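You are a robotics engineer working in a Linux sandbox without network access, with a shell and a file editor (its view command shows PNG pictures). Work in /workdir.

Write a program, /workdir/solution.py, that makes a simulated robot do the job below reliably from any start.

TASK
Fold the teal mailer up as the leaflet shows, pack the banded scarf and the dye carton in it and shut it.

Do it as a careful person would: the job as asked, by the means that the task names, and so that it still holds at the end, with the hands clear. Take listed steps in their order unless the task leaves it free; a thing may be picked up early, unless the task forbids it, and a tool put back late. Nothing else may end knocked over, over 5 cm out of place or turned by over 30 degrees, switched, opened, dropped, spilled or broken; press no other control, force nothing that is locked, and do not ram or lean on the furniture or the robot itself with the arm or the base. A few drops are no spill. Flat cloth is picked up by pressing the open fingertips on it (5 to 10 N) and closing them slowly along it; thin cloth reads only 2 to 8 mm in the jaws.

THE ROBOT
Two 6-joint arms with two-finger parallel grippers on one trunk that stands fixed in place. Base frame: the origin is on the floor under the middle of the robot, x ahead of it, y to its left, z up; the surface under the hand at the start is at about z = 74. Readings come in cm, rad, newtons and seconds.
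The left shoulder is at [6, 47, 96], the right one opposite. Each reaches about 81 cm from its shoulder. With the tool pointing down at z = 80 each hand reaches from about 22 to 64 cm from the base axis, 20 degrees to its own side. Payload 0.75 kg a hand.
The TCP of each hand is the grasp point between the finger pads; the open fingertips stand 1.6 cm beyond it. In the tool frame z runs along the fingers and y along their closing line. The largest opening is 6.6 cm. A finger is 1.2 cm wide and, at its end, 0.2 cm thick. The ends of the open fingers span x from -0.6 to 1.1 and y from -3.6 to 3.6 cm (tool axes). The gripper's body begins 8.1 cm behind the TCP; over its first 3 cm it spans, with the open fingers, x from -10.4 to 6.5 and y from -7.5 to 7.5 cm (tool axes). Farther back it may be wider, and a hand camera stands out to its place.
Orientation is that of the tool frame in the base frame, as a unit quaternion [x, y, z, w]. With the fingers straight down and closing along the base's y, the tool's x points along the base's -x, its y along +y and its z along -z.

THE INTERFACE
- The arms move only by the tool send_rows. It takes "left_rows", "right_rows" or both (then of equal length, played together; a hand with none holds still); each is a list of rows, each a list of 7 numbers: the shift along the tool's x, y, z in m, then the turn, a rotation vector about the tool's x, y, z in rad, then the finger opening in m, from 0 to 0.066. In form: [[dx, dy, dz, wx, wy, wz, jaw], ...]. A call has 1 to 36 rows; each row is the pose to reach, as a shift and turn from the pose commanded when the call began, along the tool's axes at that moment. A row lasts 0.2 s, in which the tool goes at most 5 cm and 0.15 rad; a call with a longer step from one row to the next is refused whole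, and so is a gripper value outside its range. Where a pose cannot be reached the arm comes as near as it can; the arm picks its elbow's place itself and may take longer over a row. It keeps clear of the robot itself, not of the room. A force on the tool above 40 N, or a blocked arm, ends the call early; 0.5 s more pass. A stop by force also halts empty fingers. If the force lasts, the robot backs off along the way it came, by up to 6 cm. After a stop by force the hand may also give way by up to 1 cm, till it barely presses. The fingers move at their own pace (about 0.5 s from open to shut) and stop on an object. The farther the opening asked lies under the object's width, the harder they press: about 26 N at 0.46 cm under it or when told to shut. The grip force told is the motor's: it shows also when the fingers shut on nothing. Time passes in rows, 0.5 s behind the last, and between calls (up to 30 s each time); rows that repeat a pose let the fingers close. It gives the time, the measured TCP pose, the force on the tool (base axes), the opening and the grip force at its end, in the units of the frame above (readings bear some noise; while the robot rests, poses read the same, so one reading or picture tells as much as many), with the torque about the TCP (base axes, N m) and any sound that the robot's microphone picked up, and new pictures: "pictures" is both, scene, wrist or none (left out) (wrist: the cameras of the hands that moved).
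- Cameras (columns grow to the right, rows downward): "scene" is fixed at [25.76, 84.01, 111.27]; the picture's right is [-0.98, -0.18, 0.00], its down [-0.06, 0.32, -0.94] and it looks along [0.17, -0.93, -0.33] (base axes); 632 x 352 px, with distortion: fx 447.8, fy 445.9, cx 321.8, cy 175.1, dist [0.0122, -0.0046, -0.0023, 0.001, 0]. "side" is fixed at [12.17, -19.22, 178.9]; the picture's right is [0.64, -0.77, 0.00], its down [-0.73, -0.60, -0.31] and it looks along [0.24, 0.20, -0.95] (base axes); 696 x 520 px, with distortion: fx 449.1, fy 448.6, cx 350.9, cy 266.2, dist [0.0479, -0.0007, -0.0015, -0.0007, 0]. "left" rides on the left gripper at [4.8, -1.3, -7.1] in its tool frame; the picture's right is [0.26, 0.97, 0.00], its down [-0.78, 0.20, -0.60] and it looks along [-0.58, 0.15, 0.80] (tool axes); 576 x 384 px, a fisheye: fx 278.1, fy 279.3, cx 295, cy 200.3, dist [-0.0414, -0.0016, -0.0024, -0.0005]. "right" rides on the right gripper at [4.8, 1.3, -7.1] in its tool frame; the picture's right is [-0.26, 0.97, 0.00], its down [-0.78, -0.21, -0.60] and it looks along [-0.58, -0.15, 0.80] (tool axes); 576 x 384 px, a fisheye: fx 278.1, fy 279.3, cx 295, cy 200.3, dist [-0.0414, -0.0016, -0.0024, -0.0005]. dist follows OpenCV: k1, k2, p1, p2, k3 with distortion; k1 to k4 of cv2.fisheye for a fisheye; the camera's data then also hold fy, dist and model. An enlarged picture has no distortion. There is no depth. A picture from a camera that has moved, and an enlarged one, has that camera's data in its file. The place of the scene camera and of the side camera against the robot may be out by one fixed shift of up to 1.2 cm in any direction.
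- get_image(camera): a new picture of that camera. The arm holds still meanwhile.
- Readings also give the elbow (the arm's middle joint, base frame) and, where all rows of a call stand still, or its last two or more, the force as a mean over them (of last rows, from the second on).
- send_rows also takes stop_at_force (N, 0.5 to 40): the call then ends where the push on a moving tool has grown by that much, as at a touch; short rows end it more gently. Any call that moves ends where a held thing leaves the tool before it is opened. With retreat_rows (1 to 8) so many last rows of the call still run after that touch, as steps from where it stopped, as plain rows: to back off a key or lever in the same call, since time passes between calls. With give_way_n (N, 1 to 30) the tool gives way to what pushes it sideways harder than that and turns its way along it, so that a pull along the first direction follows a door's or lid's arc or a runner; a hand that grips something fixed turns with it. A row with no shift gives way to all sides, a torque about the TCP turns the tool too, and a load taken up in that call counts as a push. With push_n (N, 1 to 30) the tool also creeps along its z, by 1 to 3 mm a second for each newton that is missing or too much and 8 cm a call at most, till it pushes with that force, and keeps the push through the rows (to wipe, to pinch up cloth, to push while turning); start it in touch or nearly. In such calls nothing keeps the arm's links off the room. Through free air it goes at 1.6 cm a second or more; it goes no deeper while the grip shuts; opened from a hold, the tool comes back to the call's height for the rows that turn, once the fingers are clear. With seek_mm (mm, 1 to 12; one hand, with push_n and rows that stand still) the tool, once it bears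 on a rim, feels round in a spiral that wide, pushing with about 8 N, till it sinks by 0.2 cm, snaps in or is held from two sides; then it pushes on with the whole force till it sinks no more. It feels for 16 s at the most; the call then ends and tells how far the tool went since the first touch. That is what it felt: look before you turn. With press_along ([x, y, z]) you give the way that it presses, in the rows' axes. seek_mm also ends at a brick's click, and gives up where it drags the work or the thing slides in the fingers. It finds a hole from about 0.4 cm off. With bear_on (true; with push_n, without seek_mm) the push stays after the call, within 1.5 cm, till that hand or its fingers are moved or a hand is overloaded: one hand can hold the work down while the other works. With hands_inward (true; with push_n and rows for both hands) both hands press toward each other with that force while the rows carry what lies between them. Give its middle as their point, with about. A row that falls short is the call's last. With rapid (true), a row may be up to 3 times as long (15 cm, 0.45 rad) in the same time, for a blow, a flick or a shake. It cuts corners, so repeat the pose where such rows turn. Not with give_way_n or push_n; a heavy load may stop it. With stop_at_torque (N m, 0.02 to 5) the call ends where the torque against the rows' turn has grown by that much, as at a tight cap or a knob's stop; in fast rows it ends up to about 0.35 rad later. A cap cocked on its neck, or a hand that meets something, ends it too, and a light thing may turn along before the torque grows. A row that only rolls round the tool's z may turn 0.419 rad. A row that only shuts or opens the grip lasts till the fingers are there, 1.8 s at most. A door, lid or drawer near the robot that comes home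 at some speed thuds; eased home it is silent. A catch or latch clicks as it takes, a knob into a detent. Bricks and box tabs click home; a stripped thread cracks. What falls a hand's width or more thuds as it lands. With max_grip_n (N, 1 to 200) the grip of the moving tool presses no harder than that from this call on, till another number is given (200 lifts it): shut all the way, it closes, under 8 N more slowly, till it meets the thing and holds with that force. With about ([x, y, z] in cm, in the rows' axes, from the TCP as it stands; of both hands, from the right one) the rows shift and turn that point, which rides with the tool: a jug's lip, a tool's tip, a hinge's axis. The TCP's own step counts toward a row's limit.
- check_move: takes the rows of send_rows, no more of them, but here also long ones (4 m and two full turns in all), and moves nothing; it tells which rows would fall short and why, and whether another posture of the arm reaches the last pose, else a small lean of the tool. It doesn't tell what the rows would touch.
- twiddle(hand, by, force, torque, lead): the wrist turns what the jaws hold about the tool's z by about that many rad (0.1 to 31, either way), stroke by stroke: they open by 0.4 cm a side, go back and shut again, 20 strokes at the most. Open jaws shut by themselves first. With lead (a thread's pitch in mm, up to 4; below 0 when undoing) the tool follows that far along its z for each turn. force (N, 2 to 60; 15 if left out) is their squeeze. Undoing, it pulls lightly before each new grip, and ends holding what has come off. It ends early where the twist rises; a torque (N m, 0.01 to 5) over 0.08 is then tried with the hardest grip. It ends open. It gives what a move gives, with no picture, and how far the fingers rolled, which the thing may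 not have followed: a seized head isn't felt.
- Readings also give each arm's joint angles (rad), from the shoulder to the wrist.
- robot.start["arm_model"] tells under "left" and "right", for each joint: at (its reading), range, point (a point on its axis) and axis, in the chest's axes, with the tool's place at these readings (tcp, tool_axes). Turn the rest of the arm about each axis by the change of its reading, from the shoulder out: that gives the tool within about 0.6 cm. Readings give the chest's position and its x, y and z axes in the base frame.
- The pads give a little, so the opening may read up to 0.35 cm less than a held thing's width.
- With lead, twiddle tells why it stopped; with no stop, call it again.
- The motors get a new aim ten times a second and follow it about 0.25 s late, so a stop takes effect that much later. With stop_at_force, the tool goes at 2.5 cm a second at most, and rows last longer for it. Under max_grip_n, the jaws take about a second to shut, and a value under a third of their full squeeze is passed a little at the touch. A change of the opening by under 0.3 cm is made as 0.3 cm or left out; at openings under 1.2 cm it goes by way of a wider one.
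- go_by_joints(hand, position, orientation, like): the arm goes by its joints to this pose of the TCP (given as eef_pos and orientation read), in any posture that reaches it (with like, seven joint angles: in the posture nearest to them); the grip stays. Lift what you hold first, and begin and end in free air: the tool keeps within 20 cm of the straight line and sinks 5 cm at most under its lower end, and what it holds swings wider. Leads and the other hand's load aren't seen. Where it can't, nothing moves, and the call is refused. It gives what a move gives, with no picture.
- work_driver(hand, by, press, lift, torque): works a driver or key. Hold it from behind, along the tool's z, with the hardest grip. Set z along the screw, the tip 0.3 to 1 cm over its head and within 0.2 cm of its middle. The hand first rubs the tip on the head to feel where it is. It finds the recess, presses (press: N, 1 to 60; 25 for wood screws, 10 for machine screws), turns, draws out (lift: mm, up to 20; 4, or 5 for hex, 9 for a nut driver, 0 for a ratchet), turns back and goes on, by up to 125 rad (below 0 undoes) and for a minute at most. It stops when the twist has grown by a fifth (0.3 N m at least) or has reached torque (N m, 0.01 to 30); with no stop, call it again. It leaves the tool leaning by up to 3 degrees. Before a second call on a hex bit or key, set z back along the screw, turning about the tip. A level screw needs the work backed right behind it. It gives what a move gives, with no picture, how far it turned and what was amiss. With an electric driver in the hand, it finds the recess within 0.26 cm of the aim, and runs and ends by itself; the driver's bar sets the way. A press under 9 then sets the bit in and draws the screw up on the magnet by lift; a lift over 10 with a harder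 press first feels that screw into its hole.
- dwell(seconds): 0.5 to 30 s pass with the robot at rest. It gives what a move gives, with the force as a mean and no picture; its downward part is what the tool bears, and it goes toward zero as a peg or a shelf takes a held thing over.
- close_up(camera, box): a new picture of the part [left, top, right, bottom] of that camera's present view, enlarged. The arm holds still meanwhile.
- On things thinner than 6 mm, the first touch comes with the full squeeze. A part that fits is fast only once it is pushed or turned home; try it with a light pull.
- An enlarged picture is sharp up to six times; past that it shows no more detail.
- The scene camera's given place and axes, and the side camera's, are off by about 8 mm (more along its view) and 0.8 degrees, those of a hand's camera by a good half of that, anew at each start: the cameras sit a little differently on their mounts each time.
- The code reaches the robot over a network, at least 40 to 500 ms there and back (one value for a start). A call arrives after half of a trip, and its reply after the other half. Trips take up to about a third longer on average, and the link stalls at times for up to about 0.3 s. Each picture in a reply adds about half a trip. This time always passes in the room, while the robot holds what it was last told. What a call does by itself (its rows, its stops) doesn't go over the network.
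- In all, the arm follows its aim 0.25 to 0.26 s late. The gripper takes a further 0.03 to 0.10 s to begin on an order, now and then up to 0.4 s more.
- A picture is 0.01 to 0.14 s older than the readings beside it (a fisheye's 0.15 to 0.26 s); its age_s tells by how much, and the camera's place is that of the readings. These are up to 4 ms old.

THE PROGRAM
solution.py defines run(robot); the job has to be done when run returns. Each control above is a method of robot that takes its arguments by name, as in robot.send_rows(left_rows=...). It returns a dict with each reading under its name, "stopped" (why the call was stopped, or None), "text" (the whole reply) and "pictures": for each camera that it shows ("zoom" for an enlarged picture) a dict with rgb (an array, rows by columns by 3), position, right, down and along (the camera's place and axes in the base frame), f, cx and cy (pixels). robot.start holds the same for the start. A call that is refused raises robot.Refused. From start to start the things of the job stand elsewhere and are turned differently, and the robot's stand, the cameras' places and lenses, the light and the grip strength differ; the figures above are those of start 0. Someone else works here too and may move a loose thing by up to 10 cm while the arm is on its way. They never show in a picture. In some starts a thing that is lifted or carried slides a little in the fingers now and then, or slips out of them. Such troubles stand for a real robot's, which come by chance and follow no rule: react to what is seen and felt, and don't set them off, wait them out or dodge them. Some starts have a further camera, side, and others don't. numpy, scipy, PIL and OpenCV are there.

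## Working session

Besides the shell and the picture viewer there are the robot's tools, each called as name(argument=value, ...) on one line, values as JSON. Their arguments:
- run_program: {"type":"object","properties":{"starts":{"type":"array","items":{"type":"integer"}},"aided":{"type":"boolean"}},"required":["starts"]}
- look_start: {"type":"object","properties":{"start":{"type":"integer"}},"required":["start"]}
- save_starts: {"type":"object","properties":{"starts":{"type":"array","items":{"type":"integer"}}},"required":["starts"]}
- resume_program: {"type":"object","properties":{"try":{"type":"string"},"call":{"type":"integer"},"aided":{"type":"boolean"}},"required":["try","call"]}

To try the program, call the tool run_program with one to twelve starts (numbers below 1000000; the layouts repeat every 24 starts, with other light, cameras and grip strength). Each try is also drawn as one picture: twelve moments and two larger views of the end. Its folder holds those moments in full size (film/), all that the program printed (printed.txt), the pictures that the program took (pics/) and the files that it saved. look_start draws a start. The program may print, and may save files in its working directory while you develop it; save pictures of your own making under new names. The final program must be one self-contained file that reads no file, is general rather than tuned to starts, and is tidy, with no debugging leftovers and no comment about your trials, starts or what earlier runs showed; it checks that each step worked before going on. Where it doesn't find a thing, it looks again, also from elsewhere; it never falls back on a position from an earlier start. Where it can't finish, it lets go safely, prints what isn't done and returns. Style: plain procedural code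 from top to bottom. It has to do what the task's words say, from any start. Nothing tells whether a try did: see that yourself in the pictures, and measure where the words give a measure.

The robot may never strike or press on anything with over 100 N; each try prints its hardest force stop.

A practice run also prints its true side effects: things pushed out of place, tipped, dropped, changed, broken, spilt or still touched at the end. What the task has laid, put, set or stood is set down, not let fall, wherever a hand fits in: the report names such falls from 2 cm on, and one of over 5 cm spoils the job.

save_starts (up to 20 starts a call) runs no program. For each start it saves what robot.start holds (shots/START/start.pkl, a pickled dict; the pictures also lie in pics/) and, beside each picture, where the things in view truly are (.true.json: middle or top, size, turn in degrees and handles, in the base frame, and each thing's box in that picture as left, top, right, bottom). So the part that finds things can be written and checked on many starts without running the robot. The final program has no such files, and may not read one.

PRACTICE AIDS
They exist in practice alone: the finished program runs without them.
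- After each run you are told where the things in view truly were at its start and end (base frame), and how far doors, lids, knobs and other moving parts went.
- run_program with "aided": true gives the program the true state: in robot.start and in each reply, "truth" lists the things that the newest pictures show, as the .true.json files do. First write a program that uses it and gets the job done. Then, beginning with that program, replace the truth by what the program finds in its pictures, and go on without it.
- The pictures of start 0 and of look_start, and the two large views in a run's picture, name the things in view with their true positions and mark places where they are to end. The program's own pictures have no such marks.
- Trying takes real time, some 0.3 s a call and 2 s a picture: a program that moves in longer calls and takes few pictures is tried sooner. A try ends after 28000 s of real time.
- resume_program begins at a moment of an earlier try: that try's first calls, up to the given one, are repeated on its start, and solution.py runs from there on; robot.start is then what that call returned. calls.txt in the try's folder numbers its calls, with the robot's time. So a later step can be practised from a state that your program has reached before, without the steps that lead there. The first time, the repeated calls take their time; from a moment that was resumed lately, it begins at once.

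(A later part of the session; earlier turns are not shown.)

resume_program(try="037_start7", call=70, aided=true)

```text
start 7: the program ran to its end; ended at 180 s after 34 calls; force stops 0; side effects: order box right inner is still touched; picture: runs/038_start7/film.png
truly, at the start (base frame, cm): teal mailer middle [35.8, 9.8, 74.1], turned -86.0 degrees; banded scarf middle [40.0, -25.9, 75.8], turned 88.0 degrees; teal mailer inside top [36.2, 9.9, 74.3], turned -86.0 degrees; dye carton middle [49.9, -26.9, 75.8], turned 79.0 degrees; teal mailer left outer wall middle [34.9, 22.3, 74.1], turned to -0.0 degrees (shut 90.0, open 0.0); teal mailer left back ear middle [43.6, 21.9, 74.1], turned to 0.0 degrees (shut 90.0, open 0.0); teal mailer back wall middle [44.6, 10.5, 74.1], turned to -0.0 degrees (shut 90.0, open 0.0); teal mailer left wall top middle [34.6, 25.8, 74.1], turned to 0.0 degrees (shut 90.0, open 0.0); teal mailer left front ear middle [26.3, 20.6, 74.1], turned to -0.0 degrees (shut 90.0, open 0.0); teal mailer front wall middle [27.1, 9.2, 74.1], turned to 0.0 degrees (shut 90.0, open 0.0); teal mailer left inner wall middle [34.4, 29.2, 74.1], turned to 0.0 degrees (shut 90.0, open 0.0); teal mailer left lid wing middle [52.5, 21.6, 74.1], turned to 0.0 degrees (shut 90.0, open 0.0); teal mailer lid middle [53.2, 11.1, 74.1], turned to -0.0 degrees (shut 90.0, open 0.0); goods board middle [45.0, -26.4, 74.4], turned 84.0 degrees; teal mailer right back ear middle [45.3, -1.0, 74.1], turned to 0.0 degrees (shut 90.0, open 0.0); teal mailer right outer wall middle [36.7, -2.6, 74.1], turned to -0.0 degrees (shut 90.0, open 0.0)
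truly, at the end (base frame, cm): teal mailer middle [36.1, 10.0, 74.2], turned -85.0 degrees; banded scarf middle [40.0, -25.9, 75.8], turned 88.0 degrees; teal mailer inside top [36.5, 10.0, 74.3], turned -85.0 degrees; dye carton middle [49.9, -26.9, 75.8], turned 79.0 degrees; teal mailer right inner wall middle [37.7, -9.4, 74.1], turned to 0.7 degrees (shut 90.0, open 0.0); teal mailer right wall top middle [37.4, -6.0, 74.1], turned to -0.6 degrees (shut 90.0, open 0.0); teal mailer right outer wall middle [37.1, -2.5, 74.2], turned to -0.0 degrees (shut 90.0, open 0.0); teal mailer right back ear middle [43.3, -1.0, 77.1], turned to -5.0 degrees (shut 90.0, open 0.0); teal mailer left inner wall middle [34.5, 29.3, 74.3], turned to 0.6 degrees (shut 90.0, open 0.0); teal mailer left back ear middle [41.3, 21.9, 77.1], turned to -2.0 degrees (shut 90.0, open 0.0); teal mailer right front ear middle [30.9, -2.0, 77.1], turned to -3.1 degrees (shut 90.0, open 0.0); teal mailer left wall top middle [34.8, 25.9, 74.2], turned to 1.1 degrees (shut 90.0, open 0.0); teal mailer left lid wing middle [42.5, 21.1, 85.9], turned to -0.8 degrees (shut 90.0, open 0.0); teal mailer left outer wall middle [35.1, 22.4, 74.2], turned to 0.1 degrees (shut 90.0, open 0.0); teal mailer right lid wing middle [44.2, 0.1, 85.9], turned to -0.0 degrees (shut 90.0, open 0.0); teal mailer left front ear middle [29.1, 20.9, 77.1], turned to -1.3 degrees (shut 90.0, open 0.0)
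truly, parts that move: teal mailer left outer wall turns from 90 (shut) to 0 (open) degrees: -0 at the start, -3.6 to 0.2 on the way, 0.1 at the end; teal mailer left back ear turns from 90 (shut) to 0 (open) degrees: 0 at the start, -19.1 to 12.3 on the way, -2 at the end; teal mailer back wall turns from 90 (shut) to 0 (open) degrees: -0 at the start, -0 to 113.6 on the way, 113.6 at the end; teal mailer left wall top turns from 90 (shut) to 0 (open) degrees: 0 at the start, 0 to 2.1 on the way, 1.1 at the end; teal mailer left front ear turns from 90 (shut) to 0 (open) degrees: -0 at the start, -17.6 to 28.6 on the way, -1.3 at the end; teal mailer front wall turns from 90 (shut) to 0 (open) degrees: 0 at the start, 0 to 144.2 on the way, 83.1 at the end; teal mailer left inner wall turns from 90 (shut) to 0 (open) degrees: 0 at the start, 0 to 0.6 on the way, 0.6 at the end; teal mailer left lid wing turns from 90 (shut) to 0 (open) degrees: 0 at the start, -0.8 to 0 on the way, -0.8 at the end
[136] held gf 1.3 r:tip [18.   0.2  0.6] F [ 5. -8. 25.] g 6.6 back=41 front=37 lfe=13 | M [-0.1  0.1] yaw 0  
[142] f gf 1.0 l:tip [-2.7 -7.8  4.6] F [11.  3. -7.] g 6.04 back=41 front=66 lbe=12 lfe=13 | M [0.  0.1] yaw 0 tilt 1  
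[144] f gf 0.8 l:tip [-2.7 -4.8  4.8] F [-11.  -8.   4.] g 6.04 back=41 front=99 lbe=12 lfe=13 | M [0.  0.2] yaw -1  
[147] f gf 2.4 l:tip [-2.7 -2.   2.7] F [ -9. -14.  13.] g 6.04 back=41 front=142 lbe=12 lfe=-9 rfe=-9 | M [0.  0.3] yaw -1  
[147] f gf 2.4 l:tip [-2.7 -2.   2.7] F [ -9. -14.  13.] g 6.04 back=41 front=144 lbe=12 lfe=-18 rfe=-17 | M [0.  0.3] yaw -1  
[155] front2 gf 0.2 l:tip [-2.4 -5.1 10.1] F [-1.  1. -7.] g 5.98 back=41 front=83 lbe=12 rfe=-3 | M [0.  0.3] yaw -1  
STATE front2 clock 158.9
[167] b gf 0.1 l:tip [-7.6  4.   4.4] F [-3. -3.  4.] g 6.6 back=114 front=83 lbe=12 lo=-4 lt=2 rfe=-3 | M [-0.1 -0.1] yaw 0 tilt 1  
[169] b gf 0.6 l:tip [-7.7  2.   3.1] F [-2. 10. 13.] g 6.6 back=141 front=83 lbe=-8 rbe=-8 rfe=-3 | M [-0.1 -0.5] yaw 1  
[180] back2 gf 0.0 l:tip [-19.8   4.9   6.8] F [ 2.  9. -8.] g 6.6 back=82 front=83 lbe=-2 rbe=-5 rfe=-3 | M [-0.1 -0.6] yaw 2  
STATE back2 clock 179.8
```

```bash
cd /workdir; ls; ls src exp; cat build.sh; wc -l src/*
```

```text
an1.py
an10.py
an11.py
an12.py
an2.py
an3.py
an4.py
an5.py
an6.py
an7.py
an8.py
an9.py
build.sh
cal20.pkl
chk.py
d1.py
d2.py
dry.py
exp
fing.py
geo0.py
kin.py
last.sh
lib0.py
map0.py
model.py
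mos.py
outl.py
p1.py
p2.py
pics
plan.py
poses.pkl
rect0.py
runs
shots
solution.py
src
st0.py
start0
summ.py
truth0.pkl
exp:
e1.py
e10.py
e11.py
e12.py
e13.py
e14.py
e15.py
e16.py
e17.py
e18.py
e19.py
e2.py
e20.py
e21.py
e22.py
e3.py
e4.py
e5.py
e6.py
e7.py
e8.py
e9.py

src:
a_head.py
b_arm.py
c_model.py
d_cal.py
f_fold.py
x_dev.py
#!/bin/bash
# usage: build.sh exp.py
cd /workdir; cat src/[a-w]_*.py src/x_dev.py $1 > solution.py; python3 -c "import ast;ast.parse(open('solution.py').read())"
   74 src/a_head.py
  172 src/b_arm.py
   93 src/c_model.py
   98 src/d_cal.py
   73 src/f_fold.py
  127 src/x_dev.py
  637 total
```

```bash
cd /workdir; cat src/a_head.py src/b_arm.py src/c_model.py
```

```text
"""Folds a roll-end tuck-top mailer, packs a scarf and a dye carton in it and shuts it. Lengths are in cm."""
from types import SimpleNamespace

import cv2
import numpy as np
from scipy.ndimage import map_coordinates
from scipy.spatial.transform import Rotation

HANDS = ("left", "right")
SIDE = {"left": -1, "right": 1}
TABLE = 74.0
UP = np.array([0.0, 0.0, 1.0])
OPEN = 6.6

W = SimpleNamespace(robot=None, arm={}, pose=None, angle={}, reply=None)


# ---------------------------------------------------------------- geometry

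def unit(v):
    v = np.asarray(v, float)
    return v / np.linalg.norm(v)


def turn(v):
    """Rotation matrix of a rotation vector."""
    a = np.sqrt(v[0] * v[0] + v[1] * v[1] + v[2] * v[2])
    if a < 1e-12:
        return np.eye(3)
    k = np.array([[0, -v[2], v[1]], [v[2], 0, -v[0]], [-v[1], v[0], 0]]) / a
    return np.eye(3) + np.sin(a) * k + (1 - np.cos(a)) * k @ k


def turn_of(matrix):
    return Rotation.from_matrix(matrix).as_rotvec()


def about(axis, degrees):
    return turn(unit(axis) * np.radians(degrees))


def project(cam, points):
    d = (np.asarray(points) - cam["position"]) @ cam["R"]
    x, y, z = d[..., 0], d[..., 1], d[..., 2]
    k = cam.get("dist", np.zeros(5))
    if cam.get("model") == "fisheye":
        r = np.hypot(x, y) + 1e-9
        t = np.arctan2(r, z)
        t2 = np.minimum(t, 1.6) ** 2
        s = t * (1 + t2 * (k[0] + t2 * (k[1] + t2 * (k[2] + t2 * k[3])))) / r
        u, v = x * s, y * s
    else:
        z = np.maximum(z, 1e-3)
        x, y = x / z, y / z
        r2 = np.minimum(x * x + y * y, 2)
        s = 1 + r2 * (k[0] + r2 * (k[1] + r2 * k[4]))
        u = x * s + 2 * k[2] * x * y + k[3] * (r2 + 2 * x * x)
        v = y * s + k[2] * (r2 + 2 * y * y) + 2 * k[3] * x * y
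    return np.stack([cam["cx"] + cam["f"] * u, cam["cy"] + cam.get("fy", cam["f"]) * v], -1)


def camera_of(picture):
    u, _, vt = np.linalg.svd(np.array([picture["right"], picture["down"], picture["along"]], float).T)
    return dict(picture, R=u @ vt, position=np.array(picture["position"], float))


def nudged(cam, d):
    return dict(cam, position=cam["position"] + d[:3], R=turn(d[3:]) @ cam["R"])


def sample(image, uv):
    return map_coordinates(image, [uv[..., 1], uv[..., 0]], order=1, mode="nearest")


# ---------------------------------------------------------------- the arms

JOINTS = [0, 1, 3, 4, 5, 6]
STIFFNESS = np.array([120.0, 115.0, 170.0, 30.0, 60.0, 8.0])
LEAD = np.array([[-3, -45, -12, -1, -4, -4], [3, -5, 3, 5, 4, 4]]) / 1000


class Stuck(Exception):
    """The job cannot go on."""


class Blocked(Exception):
    """A move was cut short."""


def make_arm(start, hand):
    model = start["arm_model"][hand]
    chest = np.array(start["chest position"], float).round(1)
    axes = np.array(model["axis"])[JOINTS]
    return SimpleNamespace(
        q0=np.array(model["at"])[JOINTS], point=np.array(model["point"])[JOINTS] + chest,
        axis=axes / np.linalg.norm(axes, axis=1)[:, None], range=np.array(model["range"])[JOINTS],
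        tcp=np.array(model["tcp"]) + chest, tool=Rotation.from_matrix(np.array(model["tool_axes"]).T).as_matrix(),
        q=np.array(start[hand + "_joint angles"])[JOINTS], offset=np.zeros(6), lead=LEAD.copy(), way=np.full(6, 0.5),
        force=np.zeros(3), lost=False, jaw=start[hand + "_grip_width"], mount=None, goal=None,
        command=(np.array(start[hand + "_eef_pos"]), Rotation.from_quat(start[hand + "_orientation"]).as_matrix()))


def forward(arm, q):
    """TCP position, tool axes, Jacobian and joint places at the joint angles q."""
    rot, shift, axes, points = np.eye(3), np.zeros(3), [], []
    for i in range(6):
        axes.append(rot @ arm.axis[i])
        points.append(rot @ arm.point[i] + shift)
        step = turn(arm.axis[i] * (q[i] - arm.q0[i]))
        shift = shift + rot @ (arm.point[i] - step @ arm.point[i])
        rot = rot @ step
    p, axes, points = rot @ arm.tcp + shift, np.array(axes), np.array(points)
    return p, rot @ arm.tool, np.vstack([np.cross(axes, p - points).T, axes.T]), points


def inverse(arm, p, rot, q):
    q = np.array(q, float)
    for _ in range(60):
        p1, r1, jac, _ = forward(arm, q)
        miss = np.r_[p - p1, turn_of(rot @ r1.T) * 20]
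        if np.linalg.norm(miss) < 2e-3:
            break
        jac[3:] *= 20
        d = np.linalg.solve(jac.T @ jac + 0.05 * np.eye(6), jac.T @ miss)
        q = np.clip(q + d * min(1, 0.3 / np.abs(d).max()), arm.range[:, 0] + 0.03, arm.range[:, 1] - 0.03)
    return q, np.linalg.norm(miss)


def tool_pose(hand):
    arm = W.arm[hand]
    return forward(arm, arm.q + arm.offset)[:2]


def take_readings(reply):
    W.reply = reply
    for hand, arm in W.arm.items():
        arm.q = np.array(reply[hand + "_joint angles"])[JOINTS]


def densify(arm, path, speed, spin):
    """Rows of (position, axes, jaw, force) from the arm's last goal through the path's poses."""
    rows, (p0, r0), jaw0, f0 = [], arm.goal, arm.jaw, arm.force
    for p, rot, jaw, f in path:
        w = turn_of(rot @ r0.T)
        n = int(np.ceil(max(1, np.linalg.norm(p - p0) / speed, np.linalg.norm(w) / spin, np.linalg.norm(f - f0) / speed / 4)))
        rows += [(p0 + (p - p0) * t, turn(w * t) @ r0, jaw0 + (jaw - jaw0) * t, f0 + (f - f0) * t)
                 for t in np.arange(1, n + 1) / n]
        p0, r0, jaw0, f0 = p, rot, jaw, f
    return rows


def joint_loads(jac):
    """How hard the arm's weight bears on each joint, against a middling reach."""
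    return np.array([1, (25 + abs(jac[2, 1])) / 75, (15 + abs(jac[2, 2])) / 45, 1, 1, 1])


def motor_aim(arm, q, way, force):
    """The pose to command so that the soft joints, which trail by sag and friction, stand at q and exert the force."""
    jac = forward(arm, q)[2]
    lead = (arm.lead[0] * (1 - way) + arm.lead[1] * way) * joint_loads(jac)
    return forward(arm, q - arm.offset + lead + jac[:3].T @ force / 100 / STIFFNESS)[:2]


def motor_rows(arm, rows):
    """For each row to send: the pose to command, the jaw, and the goal, force, joints and joint ways it stands for."""
    last, way = inverse(arm, *arm.goal, arm.q + arm.offset)[0], arm.way
    out, (p0, r0) = [], arm.command
    for p, rot, jaw, force in rows:
        q, miss = inverse(arm, p, rot, last)
        if miss > 0.3:
            raise Stuck("a pose is out of the arm's reach")
        last, way = q, np.clip(way + (q - last) / 0.004, 0, 1)
        p1, r1 = motor_aim(arm, q, way, force)
        w = turn_of(r1 @ r0.T)
        n = int(np.ceil(max(1, np.linalg.norm(p1 - p0) / 4.9, np.linalg.norm(w) / 0.147)))
        out += [((p0 + (p1 - p0) * t, turn(w * t) @ r0), jaw, (p, rot), force, q, way) for t in np.arange(1, n + 1) / n]
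        p0, r0 = p1, r1
    return out


def play(paths, speed=3.0, spin=0.11, hold=0, free=False, pictures=None, **options):
    """Moves the hands along paths of true poses. In free air the miss at the end refines the motor model."""
    plans = {hand: motor_rows(W.arm[hand], densify(W.arm[hand], path, speed, spin)) for hand, path in paths.items()}
    count = max(len(rows) for rows in plans.values()) + hold
    for first in range(0, count, 36):
        call = dict(options, pictures=pictures) if pictures and first + 36 >= count else dict(options)
        for hand, rows in plans.items():
            arm = W.arm[hand]
            part = [rows[min(k, len(rows) - 1)] for k in range(first, min(first + 36, count))]
            p0, r0 = arm.command
            call[hand + "_rows"] = [[*(r0.T @ (p - p0) / 100).tolist(), *turn_of(r0.T @ rot).tolist(), jaw / 100]
                                    for (p, rot), jaw, *_ in part]
            arm.command, arm.jaw, arm.goal, arm.force, _, arm.way = part[-1]
        take_readings(W.robot.send_rows(**call))
        if W.reply["stopped"]:
            for hand, arm in W.arm.items():
                arm.goal, arm.force, arm.way, arm.lost = tool_pose(hand), np.zeros(3), np.full(6, 0.5), True
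                arm.command = motor_aim(arm, arm.q + arm.offset, arm.way, arm.force)
            raise Blocked(W.reply["stopped"])
    for hand, rows in plans.items() if free else ():
        arm, q = W.arm[hand], rows[-1][4]
        if arm.lost or np.linalg.norm(tool_pose(hand)[0] - arm.goal[0]) > 1.5:
            print("resync", hand, tool_pose(hand)[0] - arm.goal[0])
            arm.command, arm.lost = motor_aim(arm, arm.q + arm.offset, arm.way, arm.force), False
        else:
            miss = np.clip(q - arm.q - arm.offset, -0.015, 0.015) / joint_loads(forward(arm, q)[2])
            moved = np.abs(q - rows[max(0, len(rows) - 4)][4]) > 0.004
            arm.lead = np.clip(arm.lead + 0.4 * miss * moved * [arm.way == 0, arm.way == 1], LEAD - 0.02, LEAD + 0.02)
    return W.reply


def posture(arm, p, rot):
    """Joint angles for a pose, with the elbow up and the wrist bent downward."""
    for twist, roll in ((0, 0), (0, 2), (0, -2), (1.2, -2), (-1.2, 2), (1.2, 1), (-1.2, -1)):
        q, miss = inverse(arm, p, rot, [arm.q[0], 0.2, 1.6, twist, 1.0, roll])
        if miss < 0.05 and q[4] > 0.1:
            return q
    return None


def flight(hand, *poses):
    """A path through the poses on which the fingertips go straight and the wrist's joints turn evenly."""
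    arm, path = W.arm[hand], []
    (p0, r0), jaw0 = arm.goal, arm.jaw
    q = q0 = inverse(arm, p0, r0, arm.q + arm.offset)[0]
    for p1, r1, jaw1, force in poses:
        q1 = posture(arm, p1, r1)
        if q1 is None:
            raise Stuck("a pose is out of the arm's reach")
        steps = int(np.abs(q1 - q0)[3:].max() / 0.3) + 1
        for t in np.arange(1, steps) / steps:
            q = np.r_[q[:3], (q0 + (q1 - q0) * t)[3:]]
            for _ in range(8):
                p, rot, jac, _ = forward(arm, q)
                q[:3] += np.linalg.solve(jac[:3, :3].T @ jac[:3, :3] + 30 * np.eye(3), jac[:3, :3].T @ (p0 + (p1 - p0) * t - p))
            path.append((*forward(arm, q)[:2], jaw0 + (jaw1 - jaw0) * t, np.zeros(3)))
        path.append((p1, r1, jaw1, force))
        p0, q0, q, jaw0 = p1, q1, q1, jaw1
    return path


def fly(**poses):
    """Moves hands through free air, each through its list of poses."""
    play({hand: flight(hand, *stops) for hand, stops in poses.items()}, speed=4.0, spin=0.13, free=True)


# ---------------------------------------------------------------- the mailer
# Its frame: origin in the middle of the bottom, x to the right side wall, y to the lid.

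HALF = 0.15


def mirrored(half):
    return half + [(-x, y) for x, y in half[::-1]]


def make_panels():
    """name: (parent, point on the crease, direction of the crease, outline in the flat blank)"""
    ear = [(9.0, 5.97), (13.76, 5.97), (14.17, 6.4), (14.17, 10.09), (11.68, 11.49), (9.0, 11.66)]
    notch = [(0.0, -10.8), (0.55, -10.94), (0.95, -11.33), (1.1, -11.86)]
    corner = [(7.7, 26.28), (7.55, 27.05), (7.09, 27.78), (6.33, 28.29), (5.62, 28.44)]
    wing = [(8.22, 12.23), (9.02, 12.32), (9.9, 12.68), (10.76, 13.27), (11.76, 14.26), (12.65, 15.39),
            (13.52, 16.78), (13.52, 20.25), (8.22, 22.13)]
    panels = {
        "base": (None, None, None, mirrored([(9.33, -5.65), (9.33, 5.65)])),
        "front": ("base", (0, -5.65), (-1, 0), mirrored(notch + [(9.0, -11.86), (9.0, -5.65)])[:-1]),
        "back": ("base", (0, 5.65), (1, 0), mirrored([(9.0, 5.65), (9.0, 11.96)])),
        "lid": ("back", (0, 11.96), (1, 0), mirrored([(8.22, 11.96), (8.22, 22.86)])),
        "tuck": ("lid", (0, 22.86), (1, 0), mirrored([(7.7, 22.86)] + corner))}
    for hand, s in SIDE.items():
        for name, parent, x, outline in (
                ("outer", "base", 9.33, [(9.33, -5.75), (15.63, -5.75), (15.63, 5.75), (9.33, 5.75)]),
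                ("top", hand + " outer", 15.63, [(15.63, -5.33), (16.3, -5.32), (16.3, 5.32), (15.63, 5.33)]),
                ("inner", hand + " top", 16.3, [(16.3, -5.32), (22.3, -5.03), (22.3, 5.03), (16.3, 5.32)]),
                ("front ear", "front", 9.0, [(x, -y) for x, y in ear[::-1]]),
                ("back ear", "back", 9.0, ear),
                ("wing", "lid", 8.22, wing)):
            panels[hand + " " + name] = (parent, (s * x, 0), (0, -s), [(s * a, b) for a, b in outline][::s])
    return panels


PANELS = make_panels()
SLOTS = [[(x - 0.25, y - 1.2), (x - 0.25, y + 1.2), (x + 0.25, y + 1.2), (x + 0.25, y - 1.2)]
         for x in (-8.65, 8.65) for y in (-2.96, 2.96)]


def mailer_axes(pose=None):
    return about(UP, np.degrees((W.pose if pose is None else pose)[2]))


def in_world(points, pose=None):
    """Base-frame place of points given in the mailer's frame, with z from the table."""
    pose = W.pose if pose is None else pose
    return np.asarray(points, float) @ mailer_axes(pose).T + [pose[0], pose[1], TABLE]


def in_mailer(points):
    return (np.asarray(points, float) - [W.pose[0], W.pose[1], TABLE]) @ mailer_axes()


def panel_frames(angle):
    """For each panel, the turn and shift that take it from the flat blank to its place at these crease angles."""
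    frames = {}
    for name, (parent, point, direction, _) in PANELS.items():
        rot, shift = frames.get(parent, (np.eye(3), np.zeros(3)))
        if parent and angle.get(name, 0):
            step, pivot = about([*direction, 0], angle[name]), np.array([*point, HALF])
            rot, shift = rot @ step, shift + rot @ (pivot - step @ pivot)
        frames[name] = rot, shift
    return frames


def on_panel(name, point, angle):
    rot, shift = panel_frames(angle)[name]
    return rot @ point + shift


def flat_outline():
    """Points on the cut edges of the flat blank's upper face, and the outward normals there."""
    outlines = [np.array(p[3], np.float32) for p in PANELS.values()]
    points, normals = [], []
    for i, outline in enumerate(outlines + [np.array(s) for s in SLOTS]):
        for a, b in zip(outline, np.roll(outline, -1, 0)):
            length = np.linalg.norm(b - a)
            normal = np.array([b[1] - a[1], a[0] - b[0]]) / length
            for s in np.arange(0.2, length - 0.19, 0.25) if length > 0.6 else []:
                q = a + (b - a) * s / length
                on_tab = abs(q[0]) > 22.2 and 1.6 < abs(q[1]) < 4.3
                beside = tuple(map(float, q + 0.08 * normal))
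                joined = i < len(outlines) and any(cv2.pointPolygonTest(o, beside, False) >= 0 for o in outlines)
                if not on_tab and not joined:
                    points.append([*q, 2 * HALF])
                    normals.append([*normal, 0])
    return np.array(points), np.array(normals)


FLAT_POINTS, FLAT_NORMALS = flat_outline()
```

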